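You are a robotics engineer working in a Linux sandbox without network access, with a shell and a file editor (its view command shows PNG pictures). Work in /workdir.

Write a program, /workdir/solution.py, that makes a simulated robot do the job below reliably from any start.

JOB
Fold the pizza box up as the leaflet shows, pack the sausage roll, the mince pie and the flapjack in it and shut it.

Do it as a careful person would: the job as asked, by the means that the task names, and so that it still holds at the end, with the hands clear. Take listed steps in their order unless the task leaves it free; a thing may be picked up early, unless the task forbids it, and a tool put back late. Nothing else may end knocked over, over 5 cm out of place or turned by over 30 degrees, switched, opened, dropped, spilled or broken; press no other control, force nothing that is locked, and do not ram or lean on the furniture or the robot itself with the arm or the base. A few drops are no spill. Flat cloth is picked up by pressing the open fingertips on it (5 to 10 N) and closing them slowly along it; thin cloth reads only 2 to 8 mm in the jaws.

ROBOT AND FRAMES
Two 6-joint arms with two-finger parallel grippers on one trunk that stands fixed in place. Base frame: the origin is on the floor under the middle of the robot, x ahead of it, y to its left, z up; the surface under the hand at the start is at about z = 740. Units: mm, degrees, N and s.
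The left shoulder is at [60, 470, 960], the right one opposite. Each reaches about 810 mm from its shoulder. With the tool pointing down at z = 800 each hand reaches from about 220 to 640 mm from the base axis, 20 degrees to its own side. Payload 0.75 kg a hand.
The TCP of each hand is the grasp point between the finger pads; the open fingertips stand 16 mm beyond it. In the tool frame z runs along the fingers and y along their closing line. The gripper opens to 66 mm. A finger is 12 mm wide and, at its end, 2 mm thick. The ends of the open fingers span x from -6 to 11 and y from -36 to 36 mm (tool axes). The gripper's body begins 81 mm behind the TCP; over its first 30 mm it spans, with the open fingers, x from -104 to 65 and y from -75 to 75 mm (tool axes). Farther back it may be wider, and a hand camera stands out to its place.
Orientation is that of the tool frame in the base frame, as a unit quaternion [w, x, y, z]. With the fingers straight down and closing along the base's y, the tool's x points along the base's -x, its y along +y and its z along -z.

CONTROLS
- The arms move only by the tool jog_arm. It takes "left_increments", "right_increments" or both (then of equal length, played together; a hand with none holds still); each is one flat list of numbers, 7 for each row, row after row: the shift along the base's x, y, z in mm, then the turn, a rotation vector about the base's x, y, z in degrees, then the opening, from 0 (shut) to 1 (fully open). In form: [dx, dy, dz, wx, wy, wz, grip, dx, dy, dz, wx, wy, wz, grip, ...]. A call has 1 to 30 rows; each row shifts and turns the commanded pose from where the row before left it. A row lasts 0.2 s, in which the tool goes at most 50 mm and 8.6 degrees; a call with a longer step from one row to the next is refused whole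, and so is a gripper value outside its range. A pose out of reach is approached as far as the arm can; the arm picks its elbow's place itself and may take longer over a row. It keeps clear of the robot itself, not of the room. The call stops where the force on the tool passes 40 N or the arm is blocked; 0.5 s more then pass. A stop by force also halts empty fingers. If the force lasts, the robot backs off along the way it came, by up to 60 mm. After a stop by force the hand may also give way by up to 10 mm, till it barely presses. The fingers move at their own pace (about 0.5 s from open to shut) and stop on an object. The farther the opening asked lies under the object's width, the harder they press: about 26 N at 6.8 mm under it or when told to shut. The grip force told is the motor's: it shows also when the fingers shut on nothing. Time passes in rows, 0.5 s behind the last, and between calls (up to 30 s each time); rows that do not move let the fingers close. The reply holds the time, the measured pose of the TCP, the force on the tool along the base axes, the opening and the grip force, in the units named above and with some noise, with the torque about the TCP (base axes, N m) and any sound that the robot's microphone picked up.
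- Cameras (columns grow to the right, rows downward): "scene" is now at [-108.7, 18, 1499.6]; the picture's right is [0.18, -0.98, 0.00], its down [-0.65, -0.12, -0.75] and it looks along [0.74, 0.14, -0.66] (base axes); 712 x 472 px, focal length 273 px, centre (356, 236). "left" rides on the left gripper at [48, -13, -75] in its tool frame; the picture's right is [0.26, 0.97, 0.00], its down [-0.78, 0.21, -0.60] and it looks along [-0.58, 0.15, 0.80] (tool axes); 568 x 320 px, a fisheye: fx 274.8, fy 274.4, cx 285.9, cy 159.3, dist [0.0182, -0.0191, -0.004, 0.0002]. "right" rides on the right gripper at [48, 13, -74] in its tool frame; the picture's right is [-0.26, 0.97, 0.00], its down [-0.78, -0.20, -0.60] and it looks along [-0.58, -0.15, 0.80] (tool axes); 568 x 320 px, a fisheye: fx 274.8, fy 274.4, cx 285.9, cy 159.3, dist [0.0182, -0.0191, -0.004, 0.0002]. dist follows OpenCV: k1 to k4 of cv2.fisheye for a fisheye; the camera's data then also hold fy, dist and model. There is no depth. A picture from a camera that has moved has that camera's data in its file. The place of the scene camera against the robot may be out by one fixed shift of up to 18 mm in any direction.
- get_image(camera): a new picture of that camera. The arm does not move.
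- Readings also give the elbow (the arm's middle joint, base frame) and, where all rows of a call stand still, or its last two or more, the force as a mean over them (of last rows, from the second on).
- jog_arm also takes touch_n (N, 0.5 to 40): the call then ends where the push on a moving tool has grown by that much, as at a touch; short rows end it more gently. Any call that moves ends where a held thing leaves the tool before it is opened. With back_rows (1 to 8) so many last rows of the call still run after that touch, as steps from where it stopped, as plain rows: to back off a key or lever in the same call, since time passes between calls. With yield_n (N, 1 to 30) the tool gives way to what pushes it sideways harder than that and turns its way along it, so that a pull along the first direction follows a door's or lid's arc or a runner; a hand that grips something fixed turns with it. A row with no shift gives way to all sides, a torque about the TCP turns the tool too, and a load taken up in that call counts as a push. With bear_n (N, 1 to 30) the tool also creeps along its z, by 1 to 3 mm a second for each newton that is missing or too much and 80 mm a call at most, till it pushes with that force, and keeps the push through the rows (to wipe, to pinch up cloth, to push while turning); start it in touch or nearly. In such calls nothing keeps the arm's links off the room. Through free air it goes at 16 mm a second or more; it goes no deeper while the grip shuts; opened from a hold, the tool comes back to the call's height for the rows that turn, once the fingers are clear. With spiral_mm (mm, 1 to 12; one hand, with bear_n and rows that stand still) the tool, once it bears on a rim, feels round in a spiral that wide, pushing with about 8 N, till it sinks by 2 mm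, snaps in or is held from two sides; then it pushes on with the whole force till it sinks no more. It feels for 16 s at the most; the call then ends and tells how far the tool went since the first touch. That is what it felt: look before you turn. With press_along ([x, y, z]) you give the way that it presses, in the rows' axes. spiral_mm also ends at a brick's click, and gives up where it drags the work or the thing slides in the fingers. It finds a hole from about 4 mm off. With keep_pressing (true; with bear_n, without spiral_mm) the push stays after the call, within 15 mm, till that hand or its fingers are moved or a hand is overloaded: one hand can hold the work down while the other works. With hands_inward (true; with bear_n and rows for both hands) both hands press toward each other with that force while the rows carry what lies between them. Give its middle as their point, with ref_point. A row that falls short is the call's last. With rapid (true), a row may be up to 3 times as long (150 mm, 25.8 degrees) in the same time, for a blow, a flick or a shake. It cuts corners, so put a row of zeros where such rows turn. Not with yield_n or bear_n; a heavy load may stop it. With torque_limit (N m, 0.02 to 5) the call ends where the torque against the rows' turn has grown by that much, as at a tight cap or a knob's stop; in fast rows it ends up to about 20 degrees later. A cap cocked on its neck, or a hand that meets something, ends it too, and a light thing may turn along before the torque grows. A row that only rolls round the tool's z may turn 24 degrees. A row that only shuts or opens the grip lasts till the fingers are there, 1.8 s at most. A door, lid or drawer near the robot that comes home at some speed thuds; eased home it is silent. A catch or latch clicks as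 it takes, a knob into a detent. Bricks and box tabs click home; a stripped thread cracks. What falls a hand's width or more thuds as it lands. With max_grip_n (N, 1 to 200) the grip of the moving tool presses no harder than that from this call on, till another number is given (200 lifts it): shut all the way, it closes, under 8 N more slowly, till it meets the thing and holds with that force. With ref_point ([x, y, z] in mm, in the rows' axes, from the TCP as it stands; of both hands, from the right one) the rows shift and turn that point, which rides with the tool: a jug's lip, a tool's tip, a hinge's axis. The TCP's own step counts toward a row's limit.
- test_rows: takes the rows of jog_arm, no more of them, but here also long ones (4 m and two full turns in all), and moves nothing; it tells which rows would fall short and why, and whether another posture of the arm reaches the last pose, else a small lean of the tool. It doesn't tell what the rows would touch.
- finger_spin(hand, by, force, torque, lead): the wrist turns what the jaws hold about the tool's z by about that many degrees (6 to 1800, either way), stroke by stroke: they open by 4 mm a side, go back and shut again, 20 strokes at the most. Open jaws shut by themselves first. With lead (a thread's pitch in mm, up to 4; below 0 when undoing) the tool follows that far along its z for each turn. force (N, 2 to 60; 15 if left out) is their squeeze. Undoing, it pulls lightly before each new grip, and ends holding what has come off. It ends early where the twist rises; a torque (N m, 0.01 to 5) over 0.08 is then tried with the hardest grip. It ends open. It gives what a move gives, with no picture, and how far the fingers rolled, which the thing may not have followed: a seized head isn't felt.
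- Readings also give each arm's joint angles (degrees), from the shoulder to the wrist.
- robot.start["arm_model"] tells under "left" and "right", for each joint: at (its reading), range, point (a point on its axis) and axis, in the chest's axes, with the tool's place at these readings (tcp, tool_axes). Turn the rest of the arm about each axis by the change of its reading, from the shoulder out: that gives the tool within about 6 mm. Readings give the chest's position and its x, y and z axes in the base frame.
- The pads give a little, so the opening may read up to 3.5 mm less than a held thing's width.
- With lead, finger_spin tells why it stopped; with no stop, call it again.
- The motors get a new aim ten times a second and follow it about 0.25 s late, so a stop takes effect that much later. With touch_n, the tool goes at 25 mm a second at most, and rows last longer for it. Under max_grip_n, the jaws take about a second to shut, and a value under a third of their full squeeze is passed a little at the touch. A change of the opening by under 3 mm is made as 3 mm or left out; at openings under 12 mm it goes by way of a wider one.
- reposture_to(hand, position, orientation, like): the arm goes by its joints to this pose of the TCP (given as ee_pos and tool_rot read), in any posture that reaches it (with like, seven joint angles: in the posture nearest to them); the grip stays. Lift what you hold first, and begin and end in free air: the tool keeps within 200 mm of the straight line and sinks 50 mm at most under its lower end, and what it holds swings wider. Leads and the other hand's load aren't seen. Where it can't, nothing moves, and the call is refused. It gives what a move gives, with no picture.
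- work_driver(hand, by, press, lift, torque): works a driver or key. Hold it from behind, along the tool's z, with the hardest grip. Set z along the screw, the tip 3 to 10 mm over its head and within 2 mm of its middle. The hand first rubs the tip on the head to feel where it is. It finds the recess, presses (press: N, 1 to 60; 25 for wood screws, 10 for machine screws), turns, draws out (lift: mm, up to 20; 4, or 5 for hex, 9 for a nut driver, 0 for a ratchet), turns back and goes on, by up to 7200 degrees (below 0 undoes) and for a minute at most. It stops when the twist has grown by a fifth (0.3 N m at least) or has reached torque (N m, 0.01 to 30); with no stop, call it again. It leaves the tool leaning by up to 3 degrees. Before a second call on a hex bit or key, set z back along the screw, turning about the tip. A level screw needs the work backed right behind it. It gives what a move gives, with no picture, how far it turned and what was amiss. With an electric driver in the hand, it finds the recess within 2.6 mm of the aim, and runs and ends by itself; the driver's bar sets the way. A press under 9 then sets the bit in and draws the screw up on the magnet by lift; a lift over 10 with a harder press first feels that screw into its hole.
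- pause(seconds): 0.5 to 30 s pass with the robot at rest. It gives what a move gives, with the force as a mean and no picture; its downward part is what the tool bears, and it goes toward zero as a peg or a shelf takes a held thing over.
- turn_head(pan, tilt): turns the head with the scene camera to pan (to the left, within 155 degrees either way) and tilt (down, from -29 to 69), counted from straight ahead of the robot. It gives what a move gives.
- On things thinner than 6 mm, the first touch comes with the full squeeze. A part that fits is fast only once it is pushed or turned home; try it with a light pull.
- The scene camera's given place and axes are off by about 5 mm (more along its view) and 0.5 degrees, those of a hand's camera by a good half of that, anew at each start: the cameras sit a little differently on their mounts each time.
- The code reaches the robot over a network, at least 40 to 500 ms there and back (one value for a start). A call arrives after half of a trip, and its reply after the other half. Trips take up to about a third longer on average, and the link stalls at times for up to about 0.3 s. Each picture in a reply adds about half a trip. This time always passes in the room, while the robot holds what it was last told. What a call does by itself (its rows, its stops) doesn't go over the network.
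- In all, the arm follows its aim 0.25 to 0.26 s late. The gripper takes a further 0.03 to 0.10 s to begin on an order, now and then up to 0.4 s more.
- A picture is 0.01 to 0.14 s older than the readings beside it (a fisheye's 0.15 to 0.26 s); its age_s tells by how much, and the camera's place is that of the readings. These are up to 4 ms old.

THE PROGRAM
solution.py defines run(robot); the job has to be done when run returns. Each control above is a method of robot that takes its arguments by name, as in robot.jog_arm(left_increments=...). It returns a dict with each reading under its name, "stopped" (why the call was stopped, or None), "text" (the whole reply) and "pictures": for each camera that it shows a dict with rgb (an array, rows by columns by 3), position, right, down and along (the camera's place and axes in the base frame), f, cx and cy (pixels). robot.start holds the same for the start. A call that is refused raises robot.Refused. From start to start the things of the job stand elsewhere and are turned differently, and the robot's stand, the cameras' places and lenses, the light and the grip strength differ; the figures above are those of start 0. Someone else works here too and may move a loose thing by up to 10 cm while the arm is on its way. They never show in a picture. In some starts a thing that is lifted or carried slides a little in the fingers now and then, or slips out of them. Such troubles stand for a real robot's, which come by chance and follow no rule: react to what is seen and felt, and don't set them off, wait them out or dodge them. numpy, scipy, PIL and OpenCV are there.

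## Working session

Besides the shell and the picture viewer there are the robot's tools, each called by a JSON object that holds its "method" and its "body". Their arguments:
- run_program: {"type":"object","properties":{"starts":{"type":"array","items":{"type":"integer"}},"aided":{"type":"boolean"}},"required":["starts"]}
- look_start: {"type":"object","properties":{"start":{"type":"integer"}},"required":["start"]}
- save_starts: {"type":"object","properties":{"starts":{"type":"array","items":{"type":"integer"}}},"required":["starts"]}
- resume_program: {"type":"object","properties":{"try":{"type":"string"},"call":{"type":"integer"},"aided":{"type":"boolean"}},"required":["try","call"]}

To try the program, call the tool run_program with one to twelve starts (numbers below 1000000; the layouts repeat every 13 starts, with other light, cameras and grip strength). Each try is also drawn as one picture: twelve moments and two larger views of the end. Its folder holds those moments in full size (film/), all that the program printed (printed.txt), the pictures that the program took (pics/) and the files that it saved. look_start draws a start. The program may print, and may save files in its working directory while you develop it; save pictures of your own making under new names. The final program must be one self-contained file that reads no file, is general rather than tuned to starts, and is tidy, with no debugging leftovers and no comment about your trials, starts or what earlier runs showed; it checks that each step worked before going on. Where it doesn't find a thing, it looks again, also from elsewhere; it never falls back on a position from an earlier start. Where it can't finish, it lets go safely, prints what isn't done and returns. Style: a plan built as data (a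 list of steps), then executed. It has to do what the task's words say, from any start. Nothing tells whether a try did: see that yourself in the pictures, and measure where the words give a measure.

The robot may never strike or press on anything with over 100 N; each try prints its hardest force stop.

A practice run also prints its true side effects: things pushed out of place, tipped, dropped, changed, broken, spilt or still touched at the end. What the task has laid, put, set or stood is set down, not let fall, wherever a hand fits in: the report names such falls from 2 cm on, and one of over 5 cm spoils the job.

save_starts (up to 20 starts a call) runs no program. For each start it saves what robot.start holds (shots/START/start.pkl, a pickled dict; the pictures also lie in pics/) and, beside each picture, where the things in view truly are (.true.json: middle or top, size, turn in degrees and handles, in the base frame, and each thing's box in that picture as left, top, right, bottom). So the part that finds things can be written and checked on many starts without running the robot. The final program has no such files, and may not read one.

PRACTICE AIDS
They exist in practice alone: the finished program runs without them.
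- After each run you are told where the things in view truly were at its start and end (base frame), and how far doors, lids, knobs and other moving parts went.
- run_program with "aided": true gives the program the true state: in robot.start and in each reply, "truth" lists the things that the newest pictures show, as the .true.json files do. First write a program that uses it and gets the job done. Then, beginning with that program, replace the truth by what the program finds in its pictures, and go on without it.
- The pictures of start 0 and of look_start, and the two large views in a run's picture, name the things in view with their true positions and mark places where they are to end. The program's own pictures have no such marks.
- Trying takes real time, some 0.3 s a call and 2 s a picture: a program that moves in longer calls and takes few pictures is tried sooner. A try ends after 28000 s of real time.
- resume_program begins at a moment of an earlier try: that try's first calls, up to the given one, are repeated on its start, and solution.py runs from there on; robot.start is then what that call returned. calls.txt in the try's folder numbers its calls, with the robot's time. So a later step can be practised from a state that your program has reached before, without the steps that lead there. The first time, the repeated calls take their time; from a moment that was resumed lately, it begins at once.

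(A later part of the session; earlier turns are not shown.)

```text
truly, at the start (base frame, mm): pizza box middle [432.0, -56.0, 742.0], turned -175.0 degrees; sausage roll middle [356.0, 329.0, 759.0], turned -109.0 degrees; pizza box inside top [432.0, -58.0, 743.0], turned -175.0 degrees; mince pie middle [435.0, 296.0, 759.0], turned -113.0 degrees; flapjack middle [513.0, 263.0, 757.0], turned -118.0 degrees; pizza box right side middle [328.0, -65.0, 742.0], turned to -0.0 degrees (shut 90.0, open 0.0); pizza box right front ear middle [319.0, 46.0, 742.0], turned to 0.0 degrees (shut 90.0, open 0.0); pizza box front wall middle [423.0, 52.0, 742.0], turned to -0.0 degrees (shut 90.0, open 0.0); pizza box wall top middle [420.0, 78.0, 742.0], turned to 0.0 degrees (shut 90.0, open 0.0); pizza box right back ear middle [338.0, -174.0, 742.0], turned to -0.0 degrees (shut 90.0, open 0.0); slate board middle [435.0, 296.0, 744.0], turned -113.0 degrees; pizza box inner wall middle [418.0, 104.0, 742.0], turned to 0.0 degrees (shut 90.0, open 0.0); pizza box back wall middle [441.0, -165.0, 742.0], turned to -0.0 degrees (shut 90.0, open 0.0); pizza box left front ear middle [526.0, 64.0, 742.0], turned to 0.0 degrees (shut 90.0, open 0.0); pizza box left side middle [536.0, -47.0, 742.0], turned to -0.0 degrees (shut 90.0, open 0.0); pizza box right lid wing middle [357.0, -280.0, 741.0], turned to 0.0 degrees (shut 90.0, open 0.0)
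truly, at the end (base frame, mm): pizza box inside top [357.0, -17.0, 743.0], turned 166.0 degrees; pizza box wall top middle [377.0, 66.0, 787.0], turned to 83.5 degrees (shut 90.0, open 0.0); pizza box front wall middle [378.0, 69.0, 764.0], turned to 89.4 degrees (shut 90.0, open 0.0); pizza box inner wall middle [376.0, 62.0, 765.0], turned to 95.5 degrees (shut 90.0, open 0.0); slate board middle [435.0, 296.0, 744.0], turned -113.0 degrees; pizza box back wall middle [336.0, -99.0, 764.0], turned to 90.7 degrees (shut 90.0, open 0.0); pizza box lid middle [356.0, -19.0, 783.0], turned to 92.0 degrees (shut 90.0, open 0.0); pizza box right side middle [278.0, 5.0, 764.0], turned to 89.7 degrees (shut 90.0, open 0.0); pizza box right lid wing middle [281.0, 2.0, 765.0], turned to 87.6 degrees (shut 90.0, open 0.0); pizza box left side middle [436.0, -35.0, 764.0], turned to 89.6 degrees (shut 90.0, open 0.0)
truly, parts that move: pizza box right side turns from 90 (shut) to 0 (open) degrees: -0 at the start, -0 to 149.3 on the way, 89.7 at the end; pizza box right front ear turns from 90 (shut) to 0 (open) degrees: 0 at the start, -40.4 to 155.1 on the way, 89.6 at the end; pizza box front wall turns from 90 (shut) to 0 (open) degrees: -0 at the start, -0 to 90.7 on the way, 89.4 at the end; pizza box wall top turns from 90 (shut) to 0 (open) degrees: 0 at the start, 0 to 97.7 on the way, 83.5 at the end; pizza box right back ear turns from 90 (shut) to 0 (open) degrees: -0 at the start, -40.3 to 161.2 on the way, 95.8 at the end; pizza box inner wall turns from 90 (shut) to 0 (open) degrees: 0 at the start, 0 to 108.8 on the way, 95.5 at the end; pizza box back wall turns from 90 (shut) to 0 (open) degrees: -0 at the start, -1.9 to 90.8 on the way, 90.7 at the end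; pizza box left front ear turns from 90 (shut) to 0 (open) degrees: 0 at the start, -26.2 to 149.6 on the way, 89.6 at the end
prise the near side up: stopped in row 2 (right hand): the force on the tool passed its limit at 40 N (the readings are from after the stop); the commanded pose is now the measured one
start the front wall's crease: stopped in row 9 (left hand): the force on the tool passed its limit at 46 N (the readings are from after the stop); the commanded pose is now the measured one
The box is folded, packed and shut.

start 63: the program ran to its end; ended at 1372 s after 579 calls; force stops 0; side effects: none; picture: runs/077_start63/film.png
truly, at the start (base frame, mm): pizza box middle [390.0, -46.0, 742.0], turned -173.0 degrees; sausage roll middle [430.0, 252.0, 759.0], turned -24.0 degrees; pizza box inside top [390.0, -47.0, 743.0], turned -173.0 degrees; mince pie middle [470.0, 327.0, 759.0], turned -28.0 degrees; flapjack middle [509.0, 402.0, 757.0], turned -33.0 degrees; pizza box right side middle [286.0, -59.0, 742.0], turned to -0.0 degrees (shut 90.0, open 0.0); pizza box front wall middle [375.0, 63.0, 742.0], turned to -0.0 degrees (shut 90.0, open 0.0); pizza box right front ear middle [272.0, 52.0, 742.0], turned to -0.0 degrees (shut 90.0, open 0.0); pizza box back wall middle [404.0, -154.0, 742.0], turned to -0.0 degrees (shut 90.0, open 0.0); pizza box wall top middle [372.0, 88.0, 742.0], turned to 0.0 degrees (shut 90.0, open 0.0); pizza box right back ear middle [301.0, -167.0, 742.0], turned to -0.0 degrees (shut 90.0, open 0.0); pizza box left side middle [493.0, -32.0, 742.0], turned to -0.0 degrees (shut 90.0, open 0.0); pizza box inner wall middle [369.0, 114.0, 742.0], turned to 0.0 degrees (shut 90.0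, open 0.0); pizza box left front ear middle [478.0, 79.0, 742.0], turned to -0.0 degrees (shut 90.0, open 0.0); pizza box left back ear middle [507.0, -140.0, 742.0], turned to -0.0 degrees (shut 90.0, open 0.0); slate board middle [470.0, 327.0, 744.0], turned -28.0 degrees
truly, at the end (base frame, mm): pizza box inside top [358.0, -17.0, 743.0], turned 166.0 degrees; pizza box wall top middle [380.0, 66.0, 787.0], turned to 81.6 degrees (shut 90.0, open 0.0); pizza box front wall middle [381.0, 69.0, 764.0], turned to 89.4 degrees (shut 90.0, open 0.0); pizza box inner wall middle [379.0, 62.0, 765.0], turned to 97.3 degrees (shut 90.0, open 0.0); pizza box back wall middle [337.0, -99.0, 764.0], turned to 90.7 degrees (shut 90.0, open 0.0); slate board middle [470.0, 327.0, 744.0], turned -28.0 degrees; pizza box lid middle [358.0, -20.0, 783.0], turned to 92.0 degrees (shut 90.0, open 0.0); pizza box right side middle [280.0, 5.0, 764.0], turned to 89.6 degrees (shut 90.0, open 0.0); pizza box right lid wing middle [283.0, 2.0, 765.0], turned to 87.6 degrees (shut 90.0, open 0.0); pizza box left side middle [438.0, -36.0, 764.0], turned to 89.6 degrees (shut 90.0, open 0.0)
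truly, parts that move: pizza box right side turns from 90 (shut) to 0 (open) degrees: -0 at the start, -0 to 149.7 on the way, 89.6 at the end; pizza box front wall turns from 90 (shut) to 0 (open) degrees: -0 at the start, -0 to 90.4 on the way, 89.4 at the end; pizza box right front ear turns from 90 (shut) to 0 (open) degrees: -0 at the start, -41.7 to 154.4 on the way, 89.6 at the end; pizza box back wall turns from 90 (shut) to 0 (open) degrees: -0 at the start, -1.8 to 90.8 on the way, 90.7 at the end; pizza box wall top turns from 90 (shut) to 0 (open) degrees: 0 at the start, 0 to 97.6 on the way, 81.6 at the end; pizza box right back ear turns from 90 (shut) to 0 (open) degrees: -0 at the start, -41.7 to 159.4 on the way, 94.9 at the end; pizza box left side turns from 90 (shut) to 0 (open) degrees: -0 at the start, -0 to 145 on the way, 89.6 at the end; pizza box inner wall turns from 90 (shut) to 0 (open) degrees: 0 at the start, 0 to 108.1 on the way, 97.3 at the end
The box is folded, packed and shut.

start 64: the program ran to its end; ended at 1416 s after 689 calls; force stops 0; side effects: none; picture: runs/077_start64/film.png
truly, at the start (base frame, mm): pizza box middle [407.0, -197.0, 742.0], turned 128.0 degrees; sausage roll middle [546.0, 7.0, 759.0], turned -20.0 degrees; pizza box inside top [405.0, -198.0, 743.0], turned 128.0 degrees; mince pie middle [581.0, 84.0, 759.0], turned -24.0 degrees; flapjack middle [616.0, 162.0, 757.0], turned -29.0 degrees; pizza box back wall middle [320.0, -263.0, 742.0], turned to -0.0 degrees (shut 90.0, open 0.0); pizza box right side middle [343.0, -114.0, 742.0], turned to -0.0 degrees (shut 90.0, open 0.0); pizza box right back ear middle [257.0, -181.0, 742.0], turned to -0.0 degrees (shut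 90.0, open 0.0); pizza box left side middle [470.0, -279.0, 742.0], turned to -0.0 degrees (shut 90.0, open 0.0); pizza box left back ear middle [384.0, -345.0, 742.0], turned to -0.0 degrees (shut 90.0, open 0.0); pizza box front wall middle [493.0, -130.0, 742.0], turned to -0.0 degrees (shut 90.0, open 0.0); pizza box lid middle [238.0, -327.0, 741.0], turned to 0.0 degrees (shut 90.0, open 0.0); pizza box right front ear middle [431.0, -46.0, 742.0], turned to -0.0 degrees (shut 90.0, open 0.0); pizza box wall top middle [514.0, -114.0, 742.0], turned to 0.0 degrees (shut 90.0, open 0.0); pizza box left front ear middle [559.0, -211.0, 742.0], turned to -0.0 degrees (shut 90.0, open 0.0); pizza box right lid wing middle [178.0, -254.0, 741.0], turned to 0.0 degrees (shut 90.0, open 0.0)
truly, at the end (base frame, mm): pizza box inside top [368.0, -13.0, 743.0], turned 167.0 degrees; pizza box wall top middle [387.0, 70.0, 787.0], turned to 81.2 degrees (shut 90.0, open 0.0); pizza box front wall middle [387.0, 74.0, 764.0], turned to 89.4 degrees (shut 90.0, open 0.0); pizza box inner wall middle [386.0, 67.0, 765.0], turned to 97.8 degrees (shut 90.0, open 0.0); pizza box back wall middle [349.0, -95.0, 764.0], turned to 90.7 degrees (shut 90.0, open 0.0); pizza box lid middle [367.0, -15.0, 783.0], turned to 92.0 degrees (shut 90.0, open 0.0); pizza box right lid wing middle [292.0, 4.0, 765.0], turned to 87.6 degrees (shut 90.0, open 0.0); pizza box right side middle [288.0, 7.0, 764.0], turned to 89.6 degrees (shut 90.0, open 0.0); pizza box left side middle [448.0, -29.0, 764.0], turned to 89.7 degrees (shut 90.0, open 0.0); slate board middle [594.0, 91.0, 744.0], turned -23.0 degrees
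truly, parts that move: pizza box back wall turns from 90 (shut) to 0 (open) degrees: -0 at the start, -1.8 to 90.8 on the way, 90.7 at the end; pizza box right side turns from 90 (shut) to 0 (open) degrees: -0 at the start, -0 to 146.4 on the way, 89.6 at the end; pizza box right back ear turns from 90 (shut) to 0 (open) degrees: -0 at the start, -27.9 to 158.2 on the way, 95 at the end; pizza box left side turns from 90 (shut) to 0 (open) degrees: -0 at the start, -0 to 143.8 on the way, 89.7 at the end; pizza box left back ear turns from 90 (shut) to 0 (open) degrees: -0 at the start, -21.8 to 164 on the way, 97.7 at the end; pizza box front wall turns from 90 (shut) to 0 (open) degrees: -0 at the start, -0 to 90.3 on the way, 89.4 at the end; pizza box lid turns from 90 (shut) to 0 (open) degrees: 0 at the start, -3.4 to 92 on the way, 92 at the end; pizza box right front ear turns from 90 (shut) to 0 (open) degrees: -0 at the start, -27.9 to 148.7 on the way, 89.6 at the end
The box is folded, packed and shut.
```

```bash
cd /workdir && ls runs/077_start56 runs/077_start56/film && ls runs/077_start56/pics | tail -30 | tr '\n' ' ' && tail -75 runs/077_start56/calls.txt | cut -c1-110 | head -30
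```

```text
runs/077_start56:
calls.txt
film
film.png
pics
printed.txt
solution.py

runs/077_start56/film:
00_0s.png
01_60s.png
02_105s.png
03_215s.png
04_447s.png
05_534s.png
06_701s.png
07_820s.png
08_995s.png
09_1096s.png
10_1155s.png
11_1210s.png
535_left.json 535_left.png 538_left.json 538_left.png 546_left.json 546_left.png 550_left.json 550_left.png 551_right.json 551_right.png 552_scene.json 552_scene.png 563_left.json 563_left.png 564_right.json 564_right.png 565_scene.json 565_scene.png 579_left.json 579_left.png 580_right.json 580_right.png 581_scene.json 581_scene.png 590_left.json 590_left.png 591_right.json 591_right.png 592_scene.json 592_scene.png 477 1077.4 s jog_arm
478 1080.4 s jog_arm
479 1083.0 s jog_arm
480 1085.1 s jog_arm
481 1086.5 s pause
482 1086.8 s get_image
483 1088.3 s reposture_to
484 1089.3 s reposture_to
485 1090.7 s pause
486 1090.9 s get_image
487 1091.3 s get_image
488 1091.8 s get_image
489 1094.2 s reposture_to
490 1095.6 s pause
491 1095.8 s get_image
492 1099.2 s reposture_to
493 1100.6 s pause
494 1100.9 s get_image
495 1102.9 s jog_arm
496 1104.3 s pause
497 1104.5 s get_image
498 1107.7 s jog_arm
499 1111.1 s jog_arm
500 1117.1 s jog_arm
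501 1120.1 s jog_arm
502 1122.7 s jog_arm
503 1124.3 s jog_arm
504 1125.7 s pause
505 1125.9 s get_image
506 1127.5 s reposture_to
```

View /workdir/runs/077_start56/film.png

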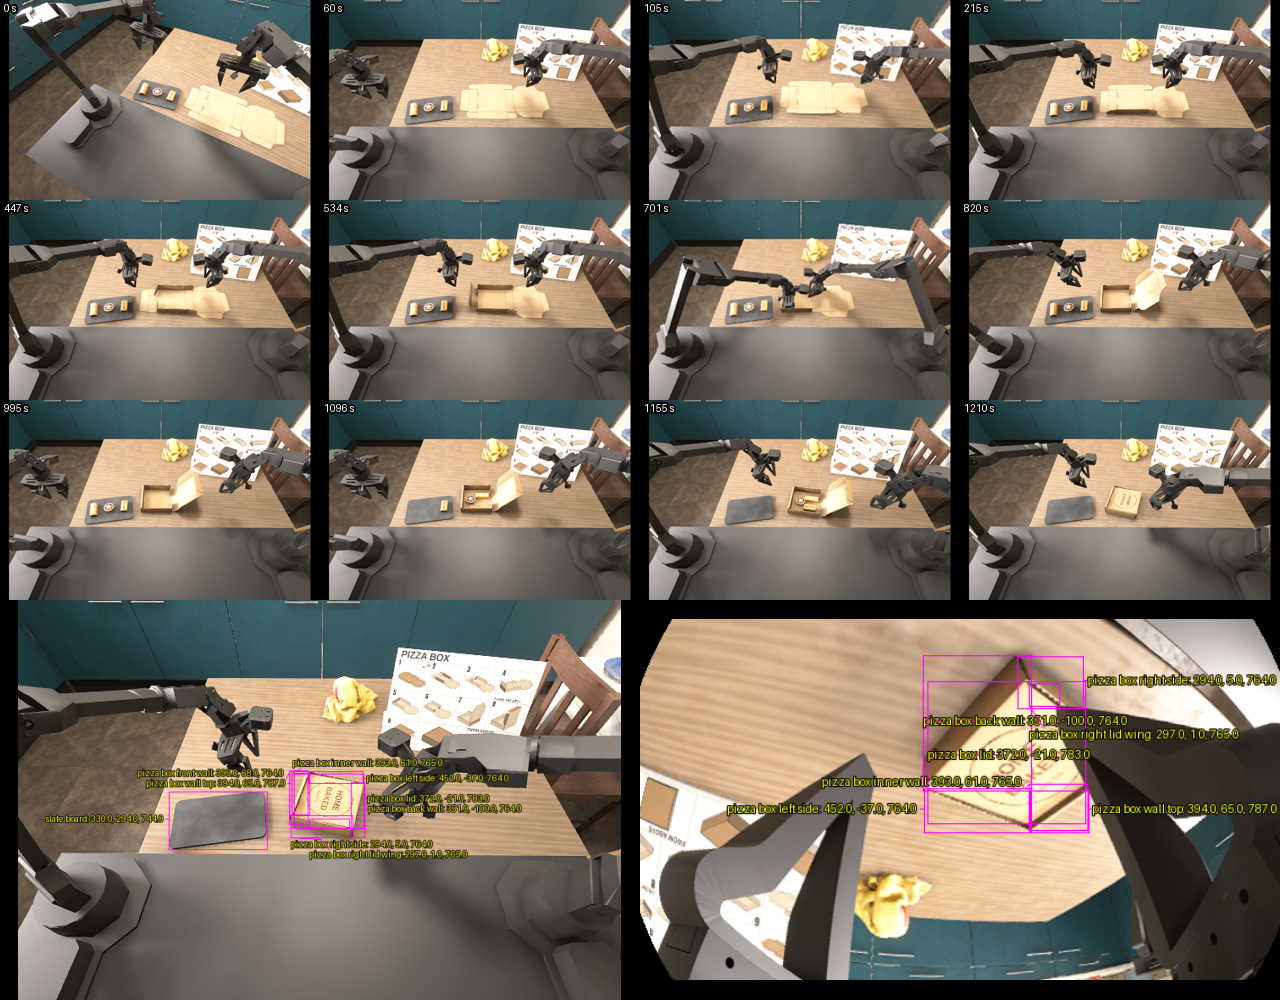

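```bash
cd /workdir && python - <<'EOF'
import glob,cv2,numpy as np
A,B=[],[]
for s in range(53,65):
    p=sorted(glob.glob(f'runs/077_start{s}/pics/*_left.png'),key=lambda f:int(f.split('/')[-1].split('_')[0]))
    for L,f in ((A,p[-3]),(B,p[-1])):
        im=cv2.imread(f)[::-1,::-1][20:320,104:464].copy()
        cv2.putText(im,f'{s} #{f.split("/")[-1][:3]}',(4,18),0,.6,(0,0,255),2);L.append(im)
for n,L in (('packed',A),('shut',B)):
    cv2.imwrite(f'/workdir/dev/m077_{n}.png',np.vstack([np.hstack(L[i:i+4]) for i in (0,4,8)]))
EOF
```

```text
(no output)
```

View /workdir/dev/m077_packed.png

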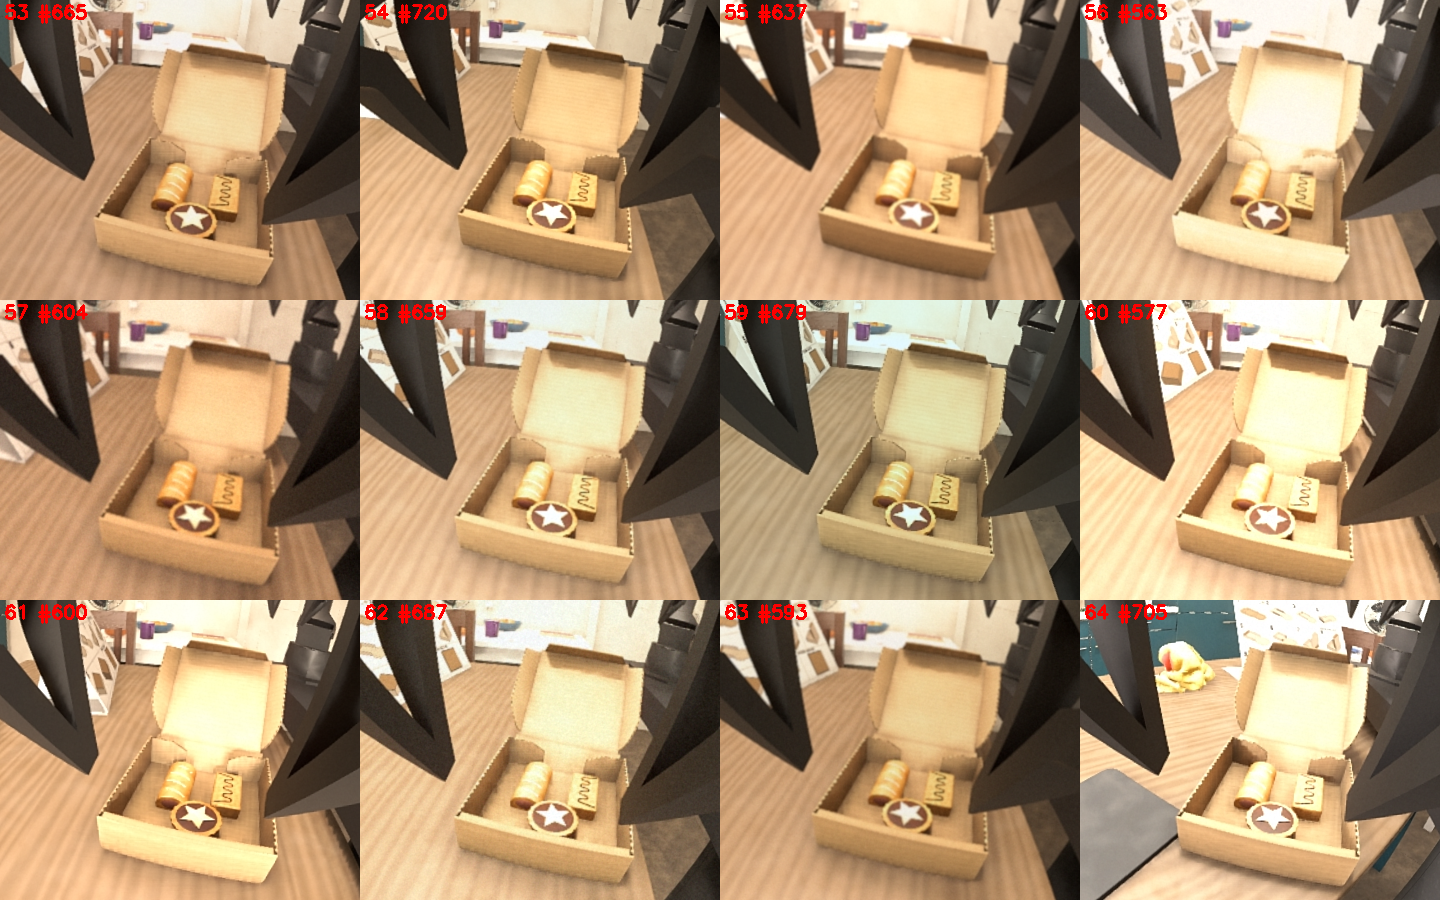

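View /workdir/dev/m077_shut.png

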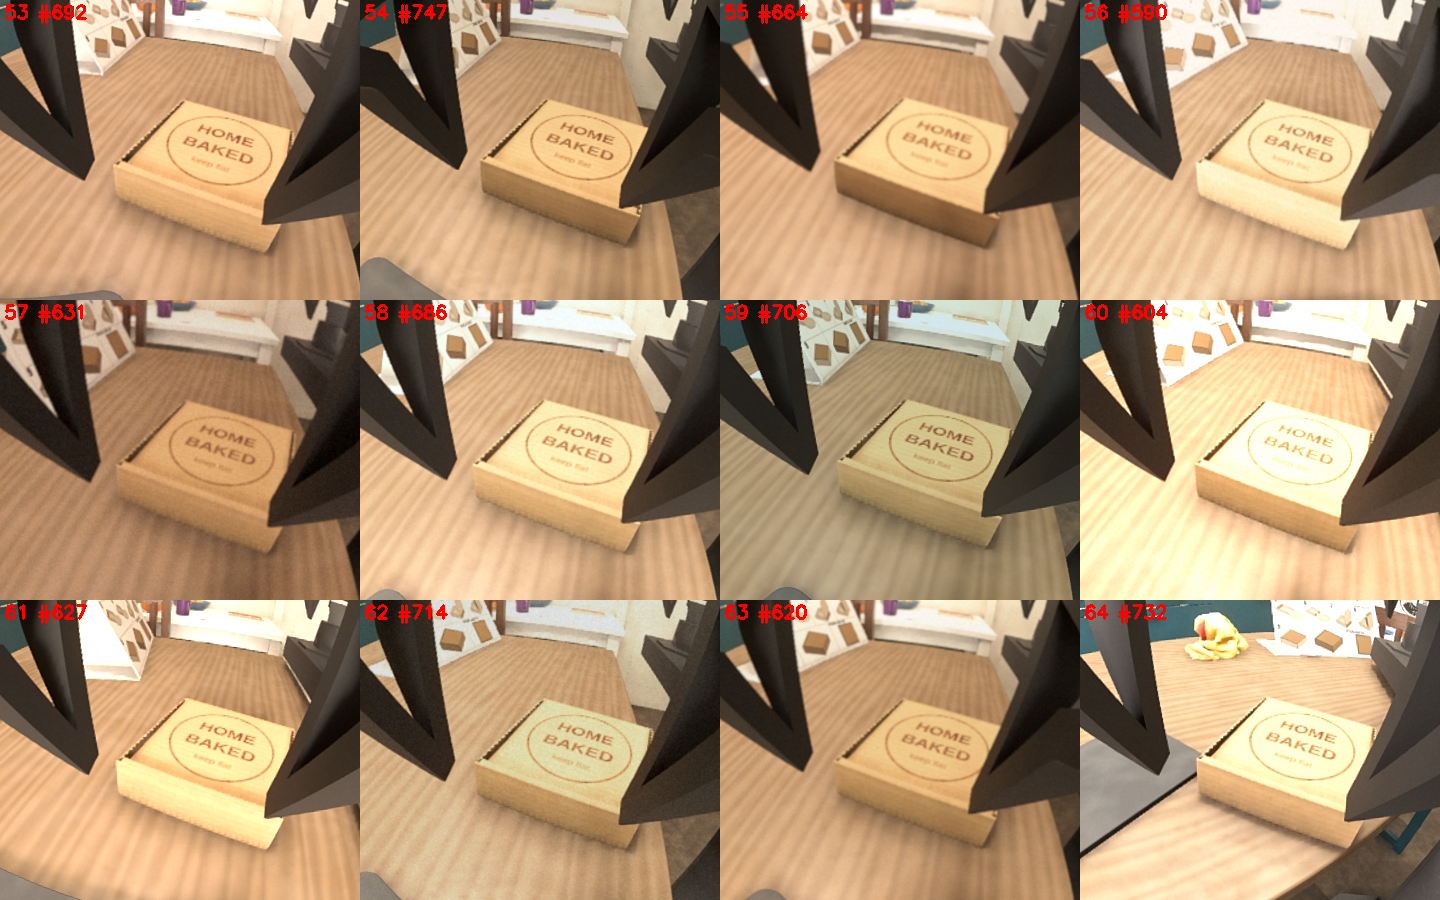

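```bash
cd /workdir && python - <<'EOF'
import glob,cv2,numpy as np
rows=[]
for s,(a,b) in ((56,(-21,-9)),(61,(-16,-4))):
    p=sorted(glob.glob(f'runs/077_start{s}/pics/*_left.png'),key=lambda f:int(f.split('/')[-1].split('_')[0]))
    L=[]
    for f in p[a:b]:
        im=cv2.resize(cv2.imread(f)[::-1,::-1][:,104:464],(240,213))
        cv2.putText(im,f'{s} #{f.split("/")[-1][:3]}',(4,18),0,.6,(0,0,255),2);L.append(im)
    rows+=[np.hstack(L[:6]),np.hstack(L[6:])]
cv2.imwrite('/workdir/dev/m077_moved.png',np.vstack(rows))
EOF
cmp solution.py runs/077_start64/solution.py && echo same
```

```text
same
```

View /workdir/dev/m077_moved.png

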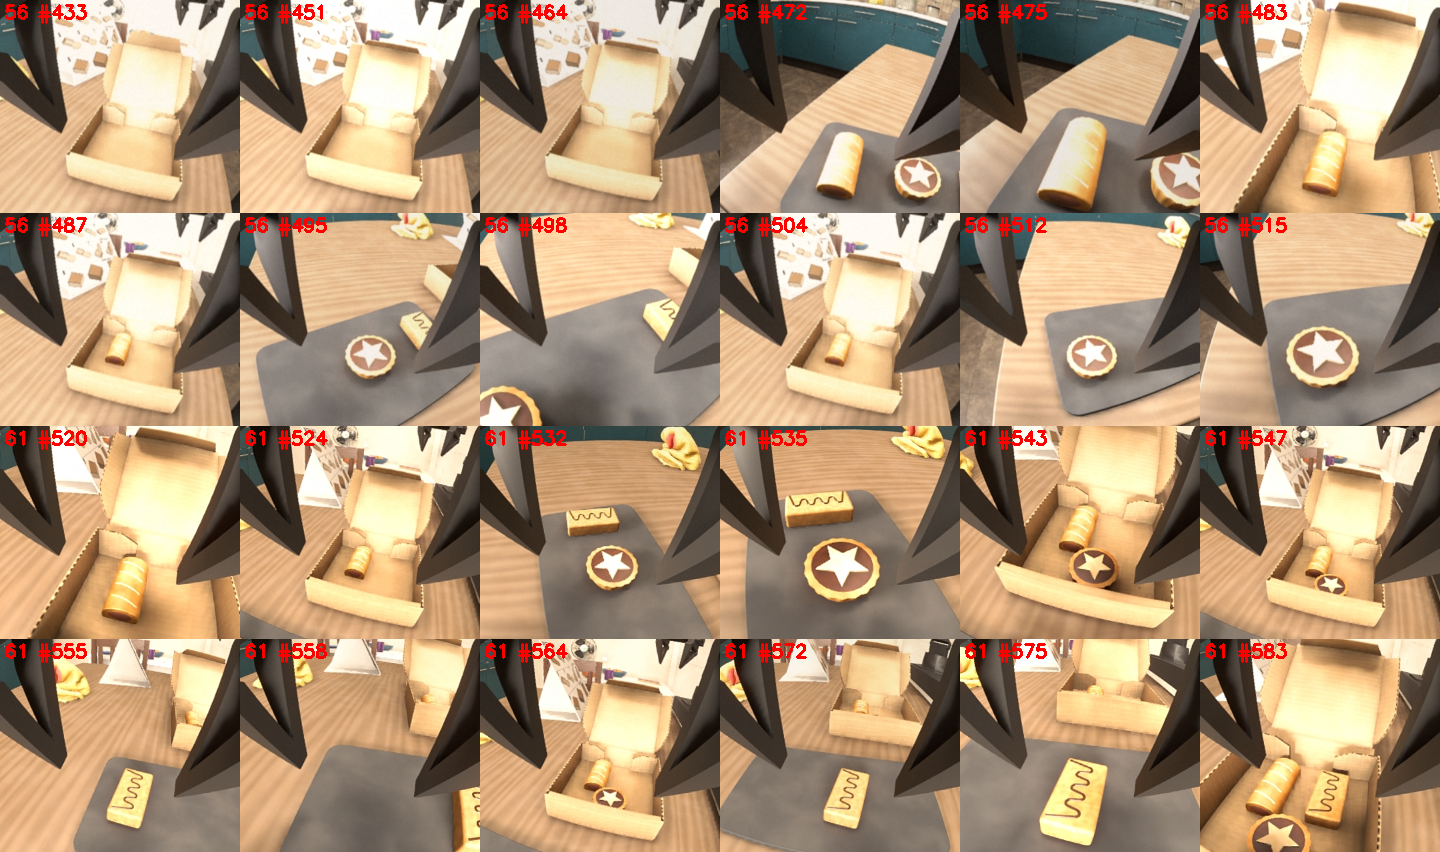

